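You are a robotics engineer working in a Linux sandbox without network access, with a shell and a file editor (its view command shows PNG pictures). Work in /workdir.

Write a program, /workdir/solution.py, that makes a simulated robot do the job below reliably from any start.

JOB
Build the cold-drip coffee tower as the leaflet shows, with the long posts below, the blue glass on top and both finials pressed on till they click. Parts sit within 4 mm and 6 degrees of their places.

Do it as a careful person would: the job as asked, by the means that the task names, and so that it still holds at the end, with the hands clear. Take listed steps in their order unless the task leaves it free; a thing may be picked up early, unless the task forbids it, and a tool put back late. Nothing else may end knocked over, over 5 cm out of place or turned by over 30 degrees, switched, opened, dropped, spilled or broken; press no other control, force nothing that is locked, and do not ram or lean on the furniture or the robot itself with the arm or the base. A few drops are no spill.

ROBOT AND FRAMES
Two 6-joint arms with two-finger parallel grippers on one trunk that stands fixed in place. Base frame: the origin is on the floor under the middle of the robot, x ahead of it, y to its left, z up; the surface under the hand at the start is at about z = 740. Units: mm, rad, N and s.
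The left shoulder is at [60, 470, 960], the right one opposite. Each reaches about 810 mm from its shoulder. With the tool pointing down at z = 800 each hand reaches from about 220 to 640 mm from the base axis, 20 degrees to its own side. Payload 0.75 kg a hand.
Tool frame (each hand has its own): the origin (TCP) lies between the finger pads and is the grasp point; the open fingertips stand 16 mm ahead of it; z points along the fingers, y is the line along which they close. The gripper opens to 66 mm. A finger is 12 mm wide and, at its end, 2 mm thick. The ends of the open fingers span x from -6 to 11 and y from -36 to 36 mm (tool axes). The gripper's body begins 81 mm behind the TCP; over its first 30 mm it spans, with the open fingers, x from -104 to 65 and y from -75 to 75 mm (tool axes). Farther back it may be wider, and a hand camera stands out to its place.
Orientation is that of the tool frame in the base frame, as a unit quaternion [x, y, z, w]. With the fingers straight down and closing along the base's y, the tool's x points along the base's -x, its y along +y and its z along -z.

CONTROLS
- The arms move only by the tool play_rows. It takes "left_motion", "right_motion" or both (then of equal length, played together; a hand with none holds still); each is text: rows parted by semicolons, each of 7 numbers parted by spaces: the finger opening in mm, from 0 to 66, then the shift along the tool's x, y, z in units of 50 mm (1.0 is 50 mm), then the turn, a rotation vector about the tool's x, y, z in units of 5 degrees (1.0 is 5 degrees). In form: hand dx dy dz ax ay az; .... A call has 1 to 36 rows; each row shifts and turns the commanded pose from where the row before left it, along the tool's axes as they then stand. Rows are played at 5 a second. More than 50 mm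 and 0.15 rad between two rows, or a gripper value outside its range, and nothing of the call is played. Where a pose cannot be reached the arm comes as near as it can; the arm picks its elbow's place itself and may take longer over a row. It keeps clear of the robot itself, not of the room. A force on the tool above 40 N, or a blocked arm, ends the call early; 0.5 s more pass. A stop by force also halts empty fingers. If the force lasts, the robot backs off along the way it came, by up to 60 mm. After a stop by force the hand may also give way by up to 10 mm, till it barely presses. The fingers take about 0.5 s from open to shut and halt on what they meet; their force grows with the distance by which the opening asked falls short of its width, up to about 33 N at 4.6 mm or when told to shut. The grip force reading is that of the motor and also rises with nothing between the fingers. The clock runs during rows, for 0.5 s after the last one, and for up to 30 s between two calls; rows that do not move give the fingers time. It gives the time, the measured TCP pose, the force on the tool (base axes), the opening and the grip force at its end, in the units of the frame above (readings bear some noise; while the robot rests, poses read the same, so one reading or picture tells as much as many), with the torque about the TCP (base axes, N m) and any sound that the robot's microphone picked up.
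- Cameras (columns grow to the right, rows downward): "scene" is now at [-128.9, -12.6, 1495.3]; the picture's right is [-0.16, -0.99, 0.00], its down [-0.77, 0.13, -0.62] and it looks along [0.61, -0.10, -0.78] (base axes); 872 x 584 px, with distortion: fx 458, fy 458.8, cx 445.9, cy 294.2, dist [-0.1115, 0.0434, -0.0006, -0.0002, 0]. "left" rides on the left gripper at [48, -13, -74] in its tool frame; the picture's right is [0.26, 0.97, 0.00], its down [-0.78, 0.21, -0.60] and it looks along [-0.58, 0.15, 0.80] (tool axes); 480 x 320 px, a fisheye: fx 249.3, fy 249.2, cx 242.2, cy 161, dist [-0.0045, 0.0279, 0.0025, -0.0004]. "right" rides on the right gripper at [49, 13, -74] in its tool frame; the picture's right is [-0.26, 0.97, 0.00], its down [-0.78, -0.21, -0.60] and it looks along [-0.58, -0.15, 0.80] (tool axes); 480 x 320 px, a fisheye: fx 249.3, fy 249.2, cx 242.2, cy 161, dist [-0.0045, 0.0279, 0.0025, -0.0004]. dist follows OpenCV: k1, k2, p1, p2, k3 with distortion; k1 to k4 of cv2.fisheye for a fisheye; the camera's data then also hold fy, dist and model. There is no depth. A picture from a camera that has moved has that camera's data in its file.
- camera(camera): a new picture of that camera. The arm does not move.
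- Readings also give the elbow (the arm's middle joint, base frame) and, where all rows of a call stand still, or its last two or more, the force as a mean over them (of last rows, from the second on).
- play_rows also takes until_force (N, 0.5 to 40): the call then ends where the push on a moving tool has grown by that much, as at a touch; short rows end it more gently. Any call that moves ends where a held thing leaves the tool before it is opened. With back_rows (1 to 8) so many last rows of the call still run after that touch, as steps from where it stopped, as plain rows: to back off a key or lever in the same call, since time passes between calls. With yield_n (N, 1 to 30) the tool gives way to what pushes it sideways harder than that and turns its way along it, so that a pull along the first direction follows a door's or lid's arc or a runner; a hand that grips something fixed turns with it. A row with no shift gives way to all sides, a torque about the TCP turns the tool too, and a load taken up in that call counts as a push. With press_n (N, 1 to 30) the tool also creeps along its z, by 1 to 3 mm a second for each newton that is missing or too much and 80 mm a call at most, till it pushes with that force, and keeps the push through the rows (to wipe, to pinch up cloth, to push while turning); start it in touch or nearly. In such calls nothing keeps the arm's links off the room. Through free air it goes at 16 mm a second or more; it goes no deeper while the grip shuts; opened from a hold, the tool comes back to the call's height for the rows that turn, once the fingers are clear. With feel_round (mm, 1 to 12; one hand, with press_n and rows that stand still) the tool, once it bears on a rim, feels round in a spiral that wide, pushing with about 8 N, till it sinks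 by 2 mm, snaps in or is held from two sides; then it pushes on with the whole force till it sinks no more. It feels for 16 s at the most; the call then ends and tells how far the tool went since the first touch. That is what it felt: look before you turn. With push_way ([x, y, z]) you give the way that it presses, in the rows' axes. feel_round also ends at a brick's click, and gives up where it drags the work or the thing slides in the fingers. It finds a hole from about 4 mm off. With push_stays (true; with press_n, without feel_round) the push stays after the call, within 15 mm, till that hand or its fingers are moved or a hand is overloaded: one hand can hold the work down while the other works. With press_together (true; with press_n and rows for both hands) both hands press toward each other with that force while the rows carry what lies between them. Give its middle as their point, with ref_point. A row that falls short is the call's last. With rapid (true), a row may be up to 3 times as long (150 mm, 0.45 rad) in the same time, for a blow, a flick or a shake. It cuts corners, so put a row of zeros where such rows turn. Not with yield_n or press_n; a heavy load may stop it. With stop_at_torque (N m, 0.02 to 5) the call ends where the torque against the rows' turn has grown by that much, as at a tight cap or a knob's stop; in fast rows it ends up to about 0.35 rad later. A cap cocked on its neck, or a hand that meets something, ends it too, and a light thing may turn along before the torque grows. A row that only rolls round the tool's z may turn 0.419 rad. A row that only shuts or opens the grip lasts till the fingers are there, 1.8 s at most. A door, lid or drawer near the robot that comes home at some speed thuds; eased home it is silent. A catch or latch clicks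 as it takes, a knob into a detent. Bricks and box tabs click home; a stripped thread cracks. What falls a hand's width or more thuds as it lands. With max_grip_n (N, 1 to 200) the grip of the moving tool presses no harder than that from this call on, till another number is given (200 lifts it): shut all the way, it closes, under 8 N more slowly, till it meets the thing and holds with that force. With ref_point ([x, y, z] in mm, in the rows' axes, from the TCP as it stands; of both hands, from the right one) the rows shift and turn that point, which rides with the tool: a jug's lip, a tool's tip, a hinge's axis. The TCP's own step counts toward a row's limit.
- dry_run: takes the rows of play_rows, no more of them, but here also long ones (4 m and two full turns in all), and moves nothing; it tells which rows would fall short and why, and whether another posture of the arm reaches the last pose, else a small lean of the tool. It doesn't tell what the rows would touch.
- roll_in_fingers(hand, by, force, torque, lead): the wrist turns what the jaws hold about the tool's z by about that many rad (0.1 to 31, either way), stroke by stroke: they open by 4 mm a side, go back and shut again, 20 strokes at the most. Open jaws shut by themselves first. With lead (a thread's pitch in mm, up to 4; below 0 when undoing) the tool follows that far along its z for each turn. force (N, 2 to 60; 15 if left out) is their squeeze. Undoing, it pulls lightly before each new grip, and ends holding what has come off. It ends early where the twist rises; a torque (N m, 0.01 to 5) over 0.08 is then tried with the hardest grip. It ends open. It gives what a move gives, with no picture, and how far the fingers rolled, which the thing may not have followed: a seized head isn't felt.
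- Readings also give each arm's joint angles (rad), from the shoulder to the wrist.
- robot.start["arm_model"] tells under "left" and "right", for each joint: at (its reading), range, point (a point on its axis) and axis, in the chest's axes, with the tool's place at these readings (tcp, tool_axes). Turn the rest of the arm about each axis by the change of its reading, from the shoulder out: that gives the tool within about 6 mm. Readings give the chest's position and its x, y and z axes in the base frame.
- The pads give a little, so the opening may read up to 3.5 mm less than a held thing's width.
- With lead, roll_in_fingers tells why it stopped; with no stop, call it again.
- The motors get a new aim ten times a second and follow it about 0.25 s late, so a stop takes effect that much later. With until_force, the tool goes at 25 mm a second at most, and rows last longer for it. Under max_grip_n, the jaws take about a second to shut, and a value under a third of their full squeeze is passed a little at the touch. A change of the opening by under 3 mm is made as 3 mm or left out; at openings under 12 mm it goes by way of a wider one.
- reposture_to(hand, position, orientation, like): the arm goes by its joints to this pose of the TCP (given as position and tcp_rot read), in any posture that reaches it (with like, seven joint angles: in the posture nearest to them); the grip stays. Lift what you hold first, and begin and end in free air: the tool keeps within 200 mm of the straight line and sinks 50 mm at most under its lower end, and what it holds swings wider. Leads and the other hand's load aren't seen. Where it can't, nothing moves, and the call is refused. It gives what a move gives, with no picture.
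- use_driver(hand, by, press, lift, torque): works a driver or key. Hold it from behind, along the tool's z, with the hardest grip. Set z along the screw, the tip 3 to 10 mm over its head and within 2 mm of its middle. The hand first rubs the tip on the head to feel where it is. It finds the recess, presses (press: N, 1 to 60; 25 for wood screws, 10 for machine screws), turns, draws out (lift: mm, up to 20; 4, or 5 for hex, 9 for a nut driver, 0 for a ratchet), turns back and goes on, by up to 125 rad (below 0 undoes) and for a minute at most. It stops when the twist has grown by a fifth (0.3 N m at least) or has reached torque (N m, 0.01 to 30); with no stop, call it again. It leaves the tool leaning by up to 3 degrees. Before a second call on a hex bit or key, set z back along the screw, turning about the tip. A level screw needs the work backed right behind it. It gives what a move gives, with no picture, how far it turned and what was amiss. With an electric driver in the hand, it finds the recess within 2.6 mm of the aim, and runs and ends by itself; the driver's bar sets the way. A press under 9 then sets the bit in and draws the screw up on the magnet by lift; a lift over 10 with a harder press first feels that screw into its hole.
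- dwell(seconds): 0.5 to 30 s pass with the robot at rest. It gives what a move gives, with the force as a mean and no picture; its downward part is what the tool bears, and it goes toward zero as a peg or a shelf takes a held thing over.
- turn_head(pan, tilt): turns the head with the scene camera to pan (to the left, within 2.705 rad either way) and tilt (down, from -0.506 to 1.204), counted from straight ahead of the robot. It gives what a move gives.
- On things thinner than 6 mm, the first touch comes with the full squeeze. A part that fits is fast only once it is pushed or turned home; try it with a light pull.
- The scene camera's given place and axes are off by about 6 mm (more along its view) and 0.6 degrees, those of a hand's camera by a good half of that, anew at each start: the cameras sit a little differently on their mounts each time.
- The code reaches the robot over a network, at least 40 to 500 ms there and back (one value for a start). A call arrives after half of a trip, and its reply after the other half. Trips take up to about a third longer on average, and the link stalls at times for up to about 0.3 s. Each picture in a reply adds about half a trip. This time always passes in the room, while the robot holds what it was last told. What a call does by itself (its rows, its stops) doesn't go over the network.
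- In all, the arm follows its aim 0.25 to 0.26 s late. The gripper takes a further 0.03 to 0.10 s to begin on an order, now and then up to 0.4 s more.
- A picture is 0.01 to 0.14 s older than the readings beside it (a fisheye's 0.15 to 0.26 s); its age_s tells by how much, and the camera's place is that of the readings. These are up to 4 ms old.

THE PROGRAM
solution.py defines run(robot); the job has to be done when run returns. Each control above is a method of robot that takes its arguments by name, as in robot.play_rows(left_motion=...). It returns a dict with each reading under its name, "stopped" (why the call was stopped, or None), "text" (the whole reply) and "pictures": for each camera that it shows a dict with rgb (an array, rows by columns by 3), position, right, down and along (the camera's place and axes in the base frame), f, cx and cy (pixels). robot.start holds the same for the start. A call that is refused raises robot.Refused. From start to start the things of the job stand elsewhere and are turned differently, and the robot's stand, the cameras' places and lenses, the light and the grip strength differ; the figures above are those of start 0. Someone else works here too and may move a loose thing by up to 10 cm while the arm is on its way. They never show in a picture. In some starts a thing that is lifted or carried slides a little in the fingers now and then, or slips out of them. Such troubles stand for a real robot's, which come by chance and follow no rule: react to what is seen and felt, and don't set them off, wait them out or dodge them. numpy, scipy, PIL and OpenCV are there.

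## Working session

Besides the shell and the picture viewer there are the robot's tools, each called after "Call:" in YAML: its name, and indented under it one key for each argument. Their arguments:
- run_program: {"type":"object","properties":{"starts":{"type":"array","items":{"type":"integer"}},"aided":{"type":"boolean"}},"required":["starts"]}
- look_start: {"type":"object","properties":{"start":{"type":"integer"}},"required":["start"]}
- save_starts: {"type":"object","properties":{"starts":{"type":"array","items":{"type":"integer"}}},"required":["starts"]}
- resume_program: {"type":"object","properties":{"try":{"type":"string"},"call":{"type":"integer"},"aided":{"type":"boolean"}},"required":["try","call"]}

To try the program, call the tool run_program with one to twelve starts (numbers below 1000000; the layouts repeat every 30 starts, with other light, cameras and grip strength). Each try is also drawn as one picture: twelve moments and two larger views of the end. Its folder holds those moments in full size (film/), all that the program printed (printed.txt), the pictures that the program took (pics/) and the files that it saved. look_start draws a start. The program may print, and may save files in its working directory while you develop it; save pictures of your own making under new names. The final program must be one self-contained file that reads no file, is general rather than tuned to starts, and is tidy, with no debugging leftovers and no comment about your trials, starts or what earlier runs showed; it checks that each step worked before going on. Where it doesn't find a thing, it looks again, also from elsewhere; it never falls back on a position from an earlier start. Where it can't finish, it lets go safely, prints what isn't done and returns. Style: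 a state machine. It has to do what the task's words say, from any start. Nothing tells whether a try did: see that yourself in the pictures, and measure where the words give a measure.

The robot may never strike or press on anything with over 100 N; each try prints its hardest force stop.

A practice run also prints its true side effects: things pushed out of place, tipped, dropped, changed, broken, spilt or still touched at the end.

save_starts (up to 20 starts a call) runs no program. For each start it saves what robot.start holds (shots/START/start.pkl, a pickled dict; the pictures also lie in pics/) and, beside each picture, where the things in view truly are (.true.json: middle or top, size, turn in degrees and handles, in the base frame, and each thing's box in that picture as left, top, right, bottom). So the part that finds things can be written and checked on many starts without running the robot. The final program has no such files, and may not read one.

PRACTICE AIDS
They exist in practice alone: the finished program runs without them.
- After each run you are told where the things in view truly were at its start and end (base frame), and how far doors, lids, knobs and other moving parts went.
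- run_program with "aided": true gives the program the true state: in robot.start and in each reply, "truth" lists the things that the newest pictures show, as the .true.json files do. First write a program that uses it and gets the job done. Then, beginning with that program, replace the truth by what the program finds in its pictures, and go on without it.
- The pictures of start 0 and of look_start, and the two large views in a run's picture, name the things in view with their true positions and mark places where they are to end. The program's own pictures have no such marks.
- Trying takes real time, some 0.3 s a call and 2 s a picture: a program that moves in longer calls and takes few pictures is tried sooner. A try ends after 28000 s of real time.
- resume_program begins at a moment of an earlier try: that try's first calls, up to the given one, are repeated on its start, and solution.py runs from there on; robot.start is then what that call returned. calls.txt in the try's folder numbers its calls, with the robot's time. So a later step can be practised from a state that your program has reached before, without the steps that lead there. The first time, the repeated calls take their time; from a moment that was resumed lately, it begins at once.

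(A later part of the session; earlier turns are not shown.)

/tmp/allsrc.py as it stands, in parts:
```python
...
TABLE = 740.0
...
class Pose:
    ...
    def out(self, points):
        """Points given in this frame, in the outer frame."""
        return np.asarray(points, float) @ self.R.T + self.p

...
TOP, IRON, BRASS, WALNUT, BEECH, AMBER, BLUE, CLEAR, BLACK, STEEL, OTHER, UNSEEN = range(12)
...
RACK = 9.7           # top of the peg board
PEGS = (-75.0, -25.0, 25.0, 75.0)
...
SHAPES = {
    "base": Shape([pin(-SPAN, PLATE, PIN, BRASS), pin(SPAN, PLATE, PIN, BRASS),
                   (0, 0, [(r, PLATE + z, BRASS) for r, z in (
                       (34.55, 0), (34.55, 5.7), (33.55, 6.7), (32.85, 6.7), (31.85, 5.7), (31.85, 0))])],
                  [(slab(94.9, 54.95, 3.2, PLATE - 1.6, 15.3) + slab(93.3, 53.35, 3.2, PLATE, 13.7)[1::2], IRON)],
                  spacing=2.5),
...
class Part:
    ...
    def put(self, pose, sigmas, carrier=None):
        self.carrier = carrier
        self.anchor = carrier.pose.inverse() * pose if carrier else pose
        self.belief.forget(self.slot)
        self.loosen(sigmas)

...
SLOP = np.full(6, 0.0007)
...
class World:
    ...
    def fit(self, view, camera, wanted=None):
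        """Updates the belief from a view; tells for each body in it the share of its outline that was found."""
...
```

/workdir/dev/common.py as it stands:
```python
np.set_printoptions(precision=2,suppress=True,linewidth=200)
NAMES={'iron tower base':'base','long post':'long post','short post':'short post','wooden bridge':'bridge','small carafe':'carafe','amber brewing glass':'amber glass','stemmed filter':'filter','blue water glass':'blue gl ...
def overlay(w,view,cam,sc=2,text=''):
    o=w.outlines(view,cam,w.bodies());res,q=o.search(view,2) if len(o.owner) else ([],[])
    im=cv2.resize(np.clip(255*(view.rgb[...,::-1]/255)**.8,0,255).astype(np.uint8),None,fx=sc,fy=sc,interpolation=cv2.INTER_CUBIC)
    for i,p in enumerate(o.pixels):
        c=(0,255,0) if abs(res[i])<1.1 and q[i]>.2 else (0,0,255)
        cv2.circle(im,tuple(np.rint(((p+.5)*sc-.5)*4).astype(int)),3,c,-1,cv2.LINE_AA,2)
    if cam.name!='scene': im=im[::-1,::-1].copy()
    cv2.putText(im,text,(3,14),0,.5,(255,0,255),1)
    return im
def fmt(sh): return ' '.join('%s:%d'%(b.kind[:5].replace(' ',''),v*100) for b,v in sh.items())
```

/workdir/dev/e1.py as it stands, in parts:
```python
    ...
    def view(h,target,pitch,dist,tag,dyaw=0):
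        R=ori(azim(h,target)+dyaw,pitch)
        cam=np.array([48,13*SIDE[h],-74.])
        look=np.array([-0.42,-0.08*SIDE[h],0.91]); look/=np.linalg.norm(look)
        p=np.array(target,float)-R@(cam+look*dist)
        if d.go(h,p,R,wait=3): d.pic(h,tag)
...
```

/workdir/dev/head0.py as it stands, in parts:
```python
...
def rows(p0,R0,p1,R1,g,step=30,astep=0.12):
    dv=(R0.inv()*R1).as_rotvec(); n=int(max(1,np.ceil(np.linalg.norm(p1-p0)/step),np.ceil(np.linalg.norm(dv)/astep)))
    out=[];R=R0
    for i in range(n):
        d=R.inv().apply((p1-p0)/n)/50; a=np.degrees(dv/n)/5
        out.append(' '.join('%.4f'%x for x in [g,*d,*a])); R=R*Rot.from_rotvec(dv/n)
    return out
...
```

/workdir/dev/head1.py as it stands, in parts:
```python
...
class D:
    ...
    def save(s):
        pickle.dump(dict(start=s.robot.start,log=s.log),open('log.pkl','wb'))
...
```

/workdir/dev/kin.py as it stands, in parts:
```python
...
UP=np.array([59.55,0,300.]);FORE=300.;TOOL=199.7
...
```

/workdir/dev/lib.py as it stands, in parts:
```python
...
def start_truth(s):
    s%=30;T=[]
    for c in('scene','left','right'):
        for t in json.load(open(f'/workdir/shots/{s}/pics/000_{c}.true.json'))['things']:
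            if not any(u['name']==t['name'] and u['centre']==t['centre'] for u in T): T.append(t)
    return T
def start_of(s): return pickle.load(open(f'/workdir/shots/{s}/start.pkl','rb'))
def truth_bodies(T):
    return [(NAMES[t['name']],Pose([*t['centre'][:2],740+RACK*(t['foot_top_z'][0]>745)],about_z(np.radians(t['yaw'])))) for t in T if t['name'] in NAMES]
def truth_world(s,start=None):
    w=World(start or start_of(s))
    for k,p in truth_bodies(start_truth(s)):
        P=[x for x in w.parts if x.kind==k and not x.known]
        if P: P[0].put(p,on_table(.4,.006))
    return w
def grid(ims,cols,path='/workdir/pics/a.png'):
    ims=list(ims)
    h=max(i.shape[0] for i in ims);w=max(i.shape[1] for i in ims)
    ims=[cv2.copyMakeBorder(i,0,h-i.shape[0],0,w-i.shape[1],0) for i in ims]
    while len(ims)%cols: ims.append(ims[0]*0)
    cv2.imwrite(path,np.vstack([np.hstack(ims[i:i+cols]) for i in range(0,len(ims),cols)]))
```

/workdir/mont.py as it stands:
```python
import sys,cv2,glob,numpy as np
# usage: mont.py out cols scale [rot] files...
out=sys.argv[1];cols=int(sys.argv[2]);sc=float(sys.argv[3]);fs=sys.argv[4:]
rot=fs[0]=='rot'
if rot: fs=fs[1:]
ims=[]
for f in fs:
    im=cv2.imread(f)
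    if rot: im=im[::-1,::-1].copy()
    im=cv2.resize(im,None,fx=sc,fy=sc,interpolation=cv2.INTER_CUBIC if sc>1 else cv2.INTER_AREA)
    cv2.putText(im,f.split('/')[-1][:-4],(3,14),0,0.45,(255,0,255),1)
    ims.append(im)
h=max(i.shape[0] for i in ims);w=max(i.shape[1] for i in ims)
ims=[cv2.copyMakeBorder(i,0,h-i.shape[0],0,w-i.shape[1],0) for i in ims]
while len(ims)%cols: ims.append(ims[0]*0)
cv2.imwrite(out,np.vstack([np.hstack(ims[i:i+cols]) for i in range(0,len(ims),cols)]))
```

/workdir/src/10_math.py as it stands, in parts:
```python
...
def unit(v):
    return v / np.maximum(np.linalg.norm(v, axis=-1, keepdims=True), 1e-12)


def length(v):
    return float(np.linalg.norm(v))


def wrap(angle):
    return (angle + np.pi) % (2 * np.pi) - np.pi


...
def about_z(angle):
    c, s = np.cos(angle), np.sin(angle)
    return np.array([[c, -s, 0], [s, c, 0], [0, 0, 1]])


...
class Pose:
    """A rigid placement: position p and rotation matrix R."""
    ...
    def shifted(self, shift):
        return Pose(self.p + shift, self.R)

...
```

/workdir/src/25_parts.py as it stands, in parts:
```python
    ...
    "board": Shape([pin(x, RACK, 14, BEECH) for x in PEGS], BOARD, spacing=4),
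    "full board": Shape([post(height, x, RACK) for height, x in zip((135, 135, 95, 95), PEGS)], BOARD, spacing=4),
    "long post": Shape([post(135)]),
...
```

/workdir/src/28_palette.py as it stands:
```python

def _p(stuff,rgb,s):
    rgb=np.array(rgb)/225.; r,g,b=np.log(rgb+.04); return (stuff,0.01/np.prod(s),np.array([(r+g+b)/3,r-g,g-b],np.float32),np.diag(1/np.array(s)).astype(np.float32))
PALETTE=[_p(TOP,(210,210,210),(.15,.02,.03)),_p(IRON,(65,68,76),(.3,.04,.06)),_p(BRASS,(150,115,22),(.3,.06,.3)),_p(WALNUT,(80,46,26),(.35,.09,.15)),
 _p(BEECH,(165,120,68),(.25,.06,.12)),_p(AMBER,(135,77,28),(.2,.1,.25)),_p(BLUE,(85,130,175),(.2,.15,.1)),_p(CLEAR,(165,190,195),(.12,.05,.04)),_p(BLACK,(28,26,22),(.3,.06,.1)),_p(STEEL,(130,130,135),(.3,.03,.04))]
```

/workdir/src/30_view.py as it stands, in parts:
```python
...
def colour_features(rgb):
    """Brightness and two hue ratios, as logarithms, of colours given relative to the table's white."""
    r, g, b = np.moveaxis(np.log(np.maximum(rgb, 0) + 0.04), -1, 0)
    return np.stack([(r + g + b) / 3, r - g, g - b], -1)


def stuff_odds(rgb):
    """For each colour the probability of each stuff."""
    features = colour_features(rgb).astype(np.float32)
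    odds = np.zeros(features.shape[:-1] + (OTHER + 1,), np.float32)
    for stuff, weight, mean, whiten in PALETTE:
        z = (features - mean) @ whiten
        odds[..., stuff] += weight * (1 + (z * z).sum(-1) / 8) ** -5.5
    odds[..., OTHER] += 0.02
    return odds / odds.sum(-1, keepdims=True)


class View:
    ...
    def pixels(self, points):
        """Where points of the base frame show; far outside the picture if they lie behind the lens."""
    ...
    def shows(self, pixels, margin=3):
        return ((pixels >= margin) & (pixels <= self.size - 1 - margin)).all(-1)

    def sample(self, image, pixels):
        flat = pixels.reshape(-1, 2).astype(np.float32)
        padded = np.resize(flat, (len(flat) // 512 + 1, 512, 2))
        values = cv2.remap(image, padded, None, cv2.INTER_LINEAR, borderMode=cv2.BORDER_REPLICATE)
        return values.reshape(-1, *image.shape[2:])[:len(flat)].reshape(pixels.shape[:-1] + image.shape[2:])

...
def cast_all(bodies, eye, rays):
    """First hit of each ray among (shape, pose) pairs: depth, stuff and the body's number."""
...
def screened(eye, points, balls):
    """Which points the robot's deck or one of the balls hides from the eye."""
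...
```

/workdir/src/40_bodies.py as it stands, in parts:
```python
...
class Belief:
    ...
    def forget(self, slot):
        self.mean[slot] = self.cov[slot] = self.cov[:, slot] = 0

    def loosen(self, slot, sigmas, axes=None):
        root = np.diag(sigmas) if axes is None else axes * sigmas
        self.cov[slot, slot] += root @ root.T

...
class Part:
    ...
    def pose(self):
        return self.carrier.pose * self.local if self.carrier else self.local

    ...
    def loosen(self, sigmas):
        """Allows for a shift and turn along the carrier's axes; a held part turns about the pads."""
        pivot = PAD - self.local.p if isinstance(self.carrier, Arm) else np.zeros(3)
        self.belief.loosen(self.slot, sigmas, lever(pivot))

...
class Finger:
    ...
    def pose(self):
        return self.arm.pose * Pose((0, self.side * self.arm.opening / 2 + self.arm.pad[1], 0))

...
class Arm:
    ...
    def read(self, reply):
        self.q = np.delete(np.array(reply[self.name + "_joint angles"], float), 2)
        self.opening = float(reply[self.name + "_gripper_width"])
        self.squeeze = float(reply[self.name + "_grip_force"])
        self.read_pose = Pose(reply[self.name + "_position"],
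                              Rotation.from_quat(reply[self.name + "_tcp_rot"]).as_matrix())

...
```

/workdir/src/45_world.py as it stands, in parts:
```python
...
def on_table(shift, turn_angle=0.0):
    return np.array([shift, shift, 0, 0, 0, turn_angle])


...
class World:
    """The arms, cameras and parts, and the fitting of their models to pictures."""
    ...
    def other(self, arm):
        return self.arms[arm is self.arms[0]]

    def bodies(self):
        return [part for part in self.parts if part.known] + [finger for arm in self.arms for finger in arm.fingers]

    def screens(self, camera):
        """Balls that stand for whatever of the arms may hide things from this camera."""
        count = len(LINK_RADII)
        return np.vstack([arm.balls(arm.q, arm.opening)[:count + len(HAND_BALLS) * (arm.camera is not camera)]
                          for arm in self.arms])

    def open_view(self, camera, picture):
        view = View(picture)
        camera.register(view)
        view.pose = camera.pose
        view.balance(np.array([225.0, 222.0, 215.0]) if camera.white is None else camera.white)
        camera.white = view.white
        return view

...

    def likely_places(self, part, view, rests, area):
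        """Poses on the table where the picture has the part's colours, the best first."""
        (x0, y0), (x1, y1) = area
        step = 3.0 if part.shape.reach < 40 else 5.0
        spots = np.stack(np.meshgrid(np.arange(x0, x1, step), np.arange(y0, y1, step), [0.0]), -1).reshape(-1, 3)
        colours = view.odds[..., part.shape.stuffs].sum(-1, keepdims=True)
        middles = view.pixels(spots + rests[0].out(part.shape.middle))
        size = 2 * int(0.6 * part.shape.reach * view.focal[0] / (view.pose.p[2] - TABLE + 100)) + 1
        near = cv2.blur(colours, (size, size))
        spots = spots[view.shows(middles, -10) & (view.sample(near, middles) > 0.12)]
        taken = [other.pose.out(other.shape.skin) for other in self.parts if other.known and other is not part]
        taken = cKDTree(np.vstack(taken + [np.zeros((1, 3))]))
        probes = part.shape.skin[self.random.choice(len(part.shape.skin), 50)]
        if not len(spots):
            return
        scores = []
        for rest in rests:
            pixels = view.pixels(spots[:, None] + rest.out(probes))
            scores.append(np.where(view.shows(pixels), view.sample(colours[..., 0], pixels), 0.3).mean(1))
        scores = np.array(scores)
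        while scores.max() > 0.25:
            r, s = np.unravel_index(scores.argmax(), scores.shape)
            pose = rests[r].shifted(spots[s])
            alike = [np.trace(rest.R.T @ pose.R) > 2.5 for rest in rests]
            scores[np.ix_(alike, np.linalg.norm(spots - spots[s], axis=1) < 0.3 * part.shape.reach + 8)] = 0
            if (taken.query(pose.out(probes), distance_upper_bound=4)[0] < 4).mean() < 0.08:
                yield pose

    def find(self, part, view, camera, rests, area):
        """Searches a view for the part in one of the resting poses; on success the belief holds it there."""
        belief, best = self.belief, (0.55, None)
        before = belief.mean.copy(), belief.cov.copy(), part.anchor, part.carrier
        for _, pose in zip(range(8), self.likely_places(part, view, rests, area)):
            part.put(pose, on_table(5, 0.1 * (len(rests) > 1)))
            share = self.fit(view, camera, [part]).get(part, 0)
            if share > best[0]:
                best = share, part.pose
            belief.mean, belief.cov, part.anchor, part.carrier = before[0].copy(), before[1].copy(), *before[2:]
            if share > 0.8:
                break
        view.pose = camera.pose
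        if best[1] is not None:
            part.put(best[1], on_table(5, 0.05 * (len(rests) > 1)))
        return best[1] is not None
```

```bash
cd /workdir/dev; export OMP_NUM_THREADS=1 OPENBLAS_NUM_THREADS=1; rm -f fits.pkl ba_old.pkl
cat > pal.py <<'E'
from lib import *
from multiprocessing import Pool
def samples(w,v,c,sh,rng):
    B=w.bodies();BB=[(b.shape,b.pose) for b in B];eye=v.pose.p
    P=[b.pose.out(b.shape.skin[rng.choice(len(b.shape.skin),250)]+rng.normal(size=(250,3))) for b in B if sh.get(b,0)>.25]
    P.append(np.c_[rng.uniform(230,620,150),rng.uniform(-450,330,150),np.full(150,740.)])
    for b in B:
        if b.kind!='finger' and b.pose.p[2]<745: P.append(np.c_[b.pose.p[:2]+rng.normal(size=(25,2))*b.shape.reach*.7,np.full(25,740.)])
    P=np.vstack(P);P=P[v.shows(v.pixels(P))];P=P[~screened(eye,P,w.screens(c)*[1,1,1,1.2])]
    d=unit(P-eye);e1=unit(np.cross(d,[0,1,.1]));e2=np.cross(d,e1);k=1.5/v.focal[0]
    dep,st,ow=(a.reshape(5,-1) for a in cast_all(BB,eye,unit(np.vstack([d,d+k*e1,d-k*e1,d+k*e2,d-k*e2]))))
    ok=(st==st[0]).all(0)&(st[0]!=UNSEEN)&np.array([o<0 or sh.get(B[o],0)>.25 for o in ow[0]],bool)
    T=eye+d*((740-eye[2])/np.minimum(d[:,2],-1e-6))[:,None]
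    ok&=(st[0]!=OTHER)|((T[:,0]>200)&(T[:,0]<640)&(T[:,1]>-520)&(T[:,1]<380))
    px=np.rint(v.pixels(P[ok])).astype(int);S=np.where(st[0]==OTHER,TOP,st[0])[ok];F=colour_features(v.rgb[px[:,1],px[:,0]]/v.white)
    keep=np.concatenate([rng.permutation(np.flatnonzero(S==s))[:60] for s in range(10)]).astype(int)
    return np.c_[S,F][keep]
def job(s):
    rng=np.random.default_rng(s);out=[];st=start_of(s);w=truth_world(s,st);cams={c.name:c for c in [w.head]+[a.camera for a in w.arms]};rep=[]
    for n in('scene','left','right'):
        v=w.open_view(cams[n],st['pictures'][n]);sh=w.fit(v,cams[n]);rep+=[(b.kind,x) for b,x in sh.items()]
        if np.mean([x for b,x in sh.items() if b.kind!='finger'] or [1])>.5: out.append(samples(w,v,cams[n],sh,rng))
    if s in(0,3,8,21):
        L=pickle.load(open(f'../runs/010_start{s}/log.pkl','rb'));w=truth_world(s,L['start']);cams={c.name:c for c in [w.head]+[a.camera for a in w.arms]}
        for l in [l for l in L['log'] if l['kind']=='pic'][::4]:
            for a in w.arms: a.read(l['r']);w.belief.forget(a.slop);w.belief.loosen(a.slop,SLOP)
            c=cams[l['c']];v=w.open_view(c,l['pic']);sh=w.fit(v,c);out.append(samples(w,v,c,sh,rng)[::2])
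    return np.vstack(out),rep
def train(X):
    rng=np.random.default_rng(0);rows=[];names='TOP IRON BRASS WALNUT BEECH AMBER BLUE CLEAR BLACK STEEL'.split()
    for s,K in enumerate((2,2,3,2,2,3,2,2,2,2)):
        F=X[X[:,0]==s,1:];best=None
        for tr in range(4):
            m=F[rng.choice(len(F),K)];C=np.array([np.cov(F.T)]*K);pi=np.ones(K)/K
            for it in range(40):
                d=np.array([(((F-m[k])@np.linalg.inv(C[k]))*(F-m[k])).sum(1) for k in range(K)])
                L=pi[:,None]*.0695/np.sqrt(np.linalg.det(C))[:,None]*(1+d/8)**-5.5;tot=L.sum(0)+.02;r=L/tot;u=r*11/(8+d)
                pi=r.sum(1)/r.sum();m=u@F/u.sum(1)[:,None];C=np.array([((F-m[k]).T*u[k])@(F-m[k])/r[k].sum()+np.diag([.03,.008,.008])**2 for k in range(K)])
            if best is None or np.log(tot).sum()>best[0]: best=(np.log(tot).sum(),pi,m,C)
        for p,mm,c in zip(*best[1:]):
            Lc=np.linalg.cholesky(c*1.15);rows.append('    (%s, %.2f, (%s), (%s)),'%(names[s],p,', '.join('%.3f'%x for x in mm),', '.join('%.3f'%x for x in Lc[np.tril_indices(3)])))
    open('../src/28_palette.py','w').write('\n# Colour clusters of each stuff: share, mean and the lower triangle of the covariance\'s root.\nPALETTE = (\n'+'\n'.join(rows)+'\n)\n')
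if __name__=='__main__':
    R=Pool(2).map(job,range(30),1);X=np.vstack([r[0] for r in R]);np.save('pal0.npy',X);print(np.bincount(X[:,0].astype(int)))
    rep=sum((r[1] for r in R),[])
    for k in sorted({k for k,_ in rep}): print(k,np.percentile([x for kk,x in rep if kk==k],[3,10,25,50]))
    train(np.vstack([np.load(f) for f in glob.glob('pal*.npy')]))
E
time python3 pal.py
python3 - <<'E'
s=open('/workdir/src/30_view.py').read()
s=s.replace('''    for stuff, weight, mean, whiten in PALETTE:
        z = (features - mean) @ whiten
        odds[..., stuff] += weight * (1 + (z * z).sum(-1) / 8) ** -5.5
    odds[..., OTHER] += 0.02
''','''    for stuff, share, mean, triangle in PALETTE:
        root = np.zeros((3, 3), np.float32)
        root[np.tril_indices(3)] = triangle
        z = (features - np.float32(mean)) @ np.linalg.inv(root).T
        odds[..., stuff] += share / np.linalg.det(root) * (1 + (z * z).sum(-1) / 8) ** -5.5
    odds[..., OTHER] += 1.5
''')
open('/workdir/src/30_view.py','w').write(s)
E
python3 pal.py; cat ../src/28_palette.py
```

```text
[6499 5900 6056 6239 4492 3858 3913 4465 6653 3720]
amber glass [0.08 0.25 0.33 0.42]
base [0.8  0.89 0.94 0.96]
blue glass [0.65 0.81 0.87 0.95]
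board [0.96 0.98 1.   1.  ]
bridge [0.92 0.96 0.98 1.  ]
carafe [0.56 0.86 0.92 0.96]
filter [0.43 0.56 0.72 0.82]
finger [0.   0.2  0.82 0.96]
finial [0.84 0.87 0.95 1.  ]
lid [0.79 0.83 0.85 0.9 ]
long post [0.76 0.81 0.85 0.88]
short post [0.74 0.83 0.89 0.95]
[6465 5905 6079 6214 4482 4490 3997 4447 6746 3799]
amber glass [0.84 0.89 0.92 1.  ]
base [0.83 0.9  0.92 0.94]
blue glass [0.74 0.84 0.91 0.98]
board [0.94 0.97 1.   1.  ]
bridge [0.93 0.98 0.99 1.  ]
carafe [0.56 0.86 0.92 0.96]
filter [0.83 0.98 0.99 1.  ]
finger [0.   0.22 0.92 0.98]
finial [0.98 1.   1.   1.  ]
lid [0.77 0.82 0.86 0.89]
long post [0.74 0.85 0.89 0.92]
short post [0.87 0.91 0.96 0.98]

# Colour clusters of each stuff: share, mean and the lower triangle of the covariance's root.
PALETTE = (
    (TOP, 0.89, (0.019, -0.001, -0.003), (0.071, -0.001, 0.012, -0.003, 0.002, 0.014)),
    (TOP, 0.11, (-0.206, 0.004, 0.006), (0.133, -0.003, 0.016, -0.006, 0.010, 0.019)),
    (IRON, 0.10, (-1.410, -0.058, -0.037), (0.313, 0.023, 0.067, 0.012, 0.053, 0.049)),
    (IRON, 0.90, (-0.830, -0.047, -0.073), (0.109, 0.002, 0.021, 0.002, 0.005, 0.020)),
    (BRASS, 0.29, (-1.435, 0.397, 1.846), (0.133, -0.021, 0.025, -0.233, -0.038, 0.193)),
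    (BRASS, 0.39, (-0.931, 0.218, 1.142), (0.210, -0.025, 0.023, -0.252, 0.142, 0.218)),
    (BRASS, 0.32, (-0.793, 0.210, 1.347), (0.328, -0.027, 0.024, -0.447, 0.059, 0.127)),
    (WALNUT, 0.45, (-1.589, 0.428, 0.789), (0.233, -0.031, 0.032, -0.151, 0.067, 0.168)),
    (WALNUT, 0.55, (-1.135, 0.324, 0.330), (0.207, -0.030, 0.048, -0.055, 0.071, 0.065)),
    (BEECH, 0.83, (-0.652, 0.231, 0.458), (0.143, -0.014, 0.022, -0.056, 0.037, 0.044)),
    (BEECH, 0.17, (-1.018, 0.279, 0.657), (0.196, -0.022, 0.028, -0.095, 0.083, 0.083)),
    (AMBER, 0.28, (-0.681, 0.233, 0.192), (0.195, -0.066, 0.037, -0.071, 0.041, 0.036)),
    (AMBER, 0.51, (-1.013, 0.388, 0.506), (0.115, -0.029, 0.035, -0.081, 0.055, 0.092)),
    (AMBER, 0.20, (-1.262, 0.447, 1.369), (0.234, -0.036, 0.046, -0.444, -0.098, 0.206)),
    (BLUE, 0.20, (-0.659, -0.246, -0.121), (0.073, 0.017, 0.062, 0.003, 0.048, 0.038)),
    (BLUE, 0.80, (-0.563, -0.267, -0.192), (0.126, 0.050, 0.056, 0.027, 0.018, 0.024)),
    (CLEAR, 0.45, (-0.245, -0.104, -0.019), (0.091, 0.011, 0.020, -0.001, 0.003, 0.016)),
    (CLEAR, 0.55, (-0.319, -0.130, -0.028), (0.071, 0.002, 0.020, -0.002, 0.003, 0.019)),
    (BLACK, 0.72, (-1.730, 0.003, 0.061), (0.295, -0.008, 0.074, -0.032, 0.071, 0.072)),
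    (BLACK, 0.28, (-2.390, 0.050, 0.253), (0.412, 0.005, 0.113, 0.078, 0.117, 0.157)),
    (STEEL, 0.83, (-0.318, -0.019, -0.029), (0.116, 0.000, 0.014, -0.001, 0.005, 0.019)),
    (STEEL, 0.17, (-0.565, -0.022, -0.028), (0.173, 0.002, 0.016, -0.003, 0.006, 0.021)),
)
real	0m25.808s
user	0m48.113s
sys	0m0.910s
```

```bash
cd /workdir/dev; export OMP_NUM_THREADS=1 OPENBLAS_NUM_THREADS=1
cat > t4.py <<'E'
from lib import *
from multiprocessing import Pool
AREA=((185,-640),(790,480))
def rests(kind):
    n={'base':(18,np.pi),'bridge':(24,np.pi),'board':(48,2*np.pi)}.get(kind,(1,1))
    return [Pose((0,0,TABLE),about_z(a)) for a in np.arange(n[0])*n[1]/n[0]]
def job(s):
    st=start_of(s);w=World(st);c=w.head;v=w.open_view(c,st['pictures']['scene']);t0=time.time();T=truth_bodies(start_truth(s));o=[]
    for p in w.parts:
        if 'post' in p.kind: continue
        if p is w.board: p.shape=SHAPES['full board']
        ok=w.find(p,v,c,rests(p.kind),AREA)
        if p is w.board:
            p.shape=SHAPES['board']
            if ok:
                for q,x in zip(w.parts[2:6],PEGS): q.put(p.pose*Pose((x,0,RACK)),on_table(.3),p)
    sh=w.fit(v,c,[p for p in w.parts if p.known])
    for p in w.parts:
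        if 'post' in p.kind: continue
        ts=[t for k,t in T if k==p.kind]
        if not p.known: o.append('MISS '+p.kind);continue
        if not ts: o.append('(%s?)'%p.kind);continue
        t=min(ts,key=lambda t:length(t.p-p.pose.p));e=length(t.p-p.pose.p);a=abs(wrap((t.yaw-p.pose.yaw)*(1 if p is w.board else 2)))*(p.kind in('base','board','bridge'))
        if e>25 or a>.15: o.append('WRONG %s %s %.0f %.2f'%(p.kind,p.pose.p,e,sh.get(p,-1)))
    cv2.imwrite(f'/tmp/f{s}.png',overlay(w,v,c,1,str(s))[60:480,100:800])
    return '%d t%.0f %s'%(s,time.time()-t0,o)
if __name__=='__main__':
    print('\n'.join(Pool(2).map(job,list(map(int,sys.argv[1:])) or range(30),1)))
E
python3 t4.py
```

```text
0 t2 ['MISS filter']
1 t3 ['MISS blue glass', 'MISS filter']
2 t3 ['(board?)', 'MISS filter']
3 t2 ['(board?)']
4 t3 ['MISS filter']
5 t3 ['MISS filter']
6 t3 ['(board?)', 'MISS filter']
7 t2 ['MISS filter']
8 t2 ['MISS finial', 'MISS filter']
9 t3 ['WRONG lid [ 587.05 -404.35  740.  ] 27 0.25', 'MISS filter']
10 t3 ['(board?)', 'MISS filter']
11 t3 ['(board?)', 'MISS filter']
12 t3 ['MISS filter']
13 t2 ['(board?)', 'MISS finial', 'MISS filter']
14 t3 ['WRONG bridge [255.54 347.44 740.  ] 31 0.23', 'WRONG lid [ 693.04 -435.99  740.  ] 699 0.55', 'MISS filter']
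15 t3 ['MISS filter']
16 t3 ['(board?)', 'MISS filter']
17 t4 ['MISS filter']
18 t3 ['MISS filter']
19 t4 ['MISS filter']
20 t2 ['MISS filter']
21 t4 ['MISS filter']
22 t3 ['MISS finial', 'MISS filter']
23 t3 ['MISS filter']
24 t3 ['WRONG lid [ 760.5  -376.15  740.  ] 266 0.27', 'MISS filter']
25 t2 ['(board?)', 'MISS filter']
26 t3 ['(board?)', 'MISS filter']
27 t3 ['MISS blue glass', 'MISS carafe', 'MISS filter']
28 t3 ['WRONG bridge [253.16 205.21 740.  ] 1 0.74', 'MISS filter']
29 t2 ['MISS finial', 'MISS filter']
```

```bash
cd /workdir/dev; export OMP_NUM_THREADS=1 OPENBLAS_NUM_THREADS=1
python3 - <<'E'
from lib import *
ims=[]
for s in range(0,30,2):
    st=start_of(s);w=truth_world(s,st);c=w.head;v=w.open_view(c,st['pictures']['scene']);sh=w.fit(v,c);f=w.parts[-1]
    x,y=v.pixels(f.pose.out([0,0,30])).astype(int)
    a=v.rgb[y-25:y+25,x-18:x+18,::-1].astype(np.uint8);o=v.odds[y-25:y+25,x-18:x+18];b=(np.stack([o[...,STEEL],o[...,IRON],o[...,BLACK]],-1)*255).astype(np.uint8)
    ims.append(cv2.resize(np.hstack([a,b]),None,fx=4,fy=4,interpolation=0))
grid(ims,5)
E
```

```text
(no output)
```

View /workdir/pics/a.png

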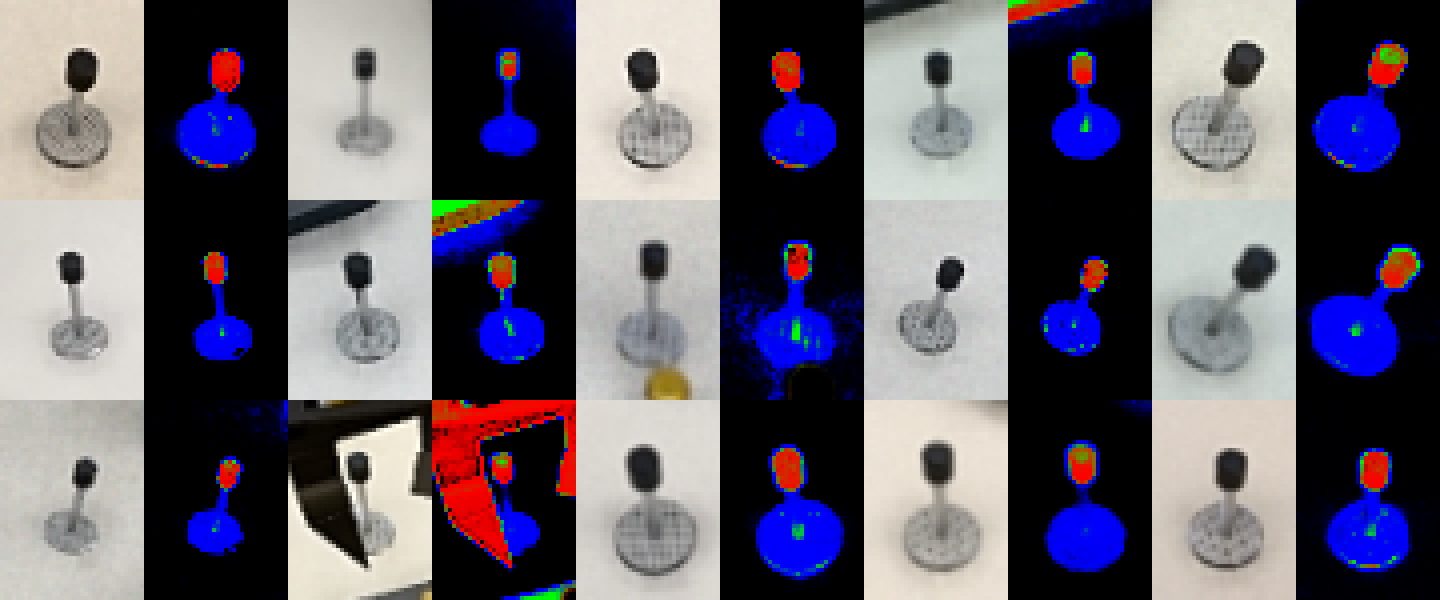

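```bash
cd /workdir; python3 - <<'E'
s=open('src/45_world.py').read()
a=s.index('    def likely_places');b=s.index('    def find(')
s=s[:a]+'''    def likely_places(self, part, view, camera, rests, area):
        """Poses on the table where the picture has the part's colours in a patch of its size, the best first."""
        (x0, y0), (x1, y1) = area
        shape, step = part.shape, 3.0 if part.shape.reach < 45 else 5.0
        spots = np.stack(np.meshgrid(np.arange(x0, x1, step), np.arange(y0, y1, step), [0.0]), -1).reshape(-1, 3)
        colours = view.odds[..., shape.stuffs].sum(-1)
        middles = spots + rests[0].out(shape.middle)
        pixels = view.pixels(middles)
        size = shape.reach * view.focal[0] / (1.3 * (view.pose.p[2] - TABLE))
        near, around = (view.sample(cv2.blur(colours, (int(k * size) | 1,) * 2), pixels) for k in (1.2, 4))
        keep = np.flatnonzero(view.shows(pixels, -10) & (near > 0.1))
        keep = keep[~screened(view.pose.p, middles[keep] + 10 * UP, self.screens(camera) * (1, 1, 1, 0.8))]
        if not len(keep):
            return
        spots, probes, scores = spots[keep], shape.skin[self.random.choice(len(shape.skin), 60)], []
        for rest in rests:
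            pixels = view.pixels(spots[:, None] + rest.out(probes))
            scores.append(np.where(view.shows(pixels), view.sample(colours, pixels), 0.3).mean(1) - around[keep])
        scores = np.array(scores)
        taken = [other.pose.out(other.shape.skin) for other in self.parts if other.known and other is not part]
        taken = cKDTree(np.vstack(taken + [np.zeros((1, 3))]))
        while scores.max() > 0.2:
            r, s = np.unravel_index(scores.argmax(), scores.shape)
            pose = rests[r].shifted(spots[s])
            alike = [np.trace(rest.R.T @ pose.R) > 2.5 for rest in rests]
            scores[np.ix_(alike, np.linalg.norm(spots - spots[s], axis=1) < 0.3 * shape.reach + 8)] = 0
            if (taken.query(pose.out(probes), distance_upper_bound=4)[0] < 4).mean() < 0.08:
                yield pose

'''+s[b:]
s=s.replace("self.likely_places(part, view, rests, area)","self.likely_places(part, view, camera, rests, area)").replace("best = self.belief, (0.55, None)","best = self.belief, (0.6, None)")
open('src/45_world.py','w').write(s)
E
cd dev; export OMP_NUM_THREADS=1 OPENBLAS_NUM_THREADS=1; python3 t4.py | sed "s/'(board?)'//" | grep -E "MISS|WRONG"; python3 ../mont.py ../pics/a.png 3 0.9 /tmp/f{1,9,14,27,28,22}.png
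```

```text
1 t3 ['WRONG board [624.19 318.36 740.  ] 8 1.00', 'MISS blue glass']
4 t4 ['MISS carafe']
6 t4 [, 'MISS blue glass']
8 t3 ['MISS finial']
13 t5 [, 'MISS finial', 'MISS filter']
14 t4 ['MISS bridge', 'MISS lid']
22 t4 ['WRONG blue glass [ 644.25 -381.22  740.  ] 25 1.00', 'MISS finial']
27 t4 ['MISS blue glass', 'MISS carafe']
28 t4 ['WRONG bridge [251.72 205.11 740.  ] 0 0.70']
29 t3 ['MISS finial']
```

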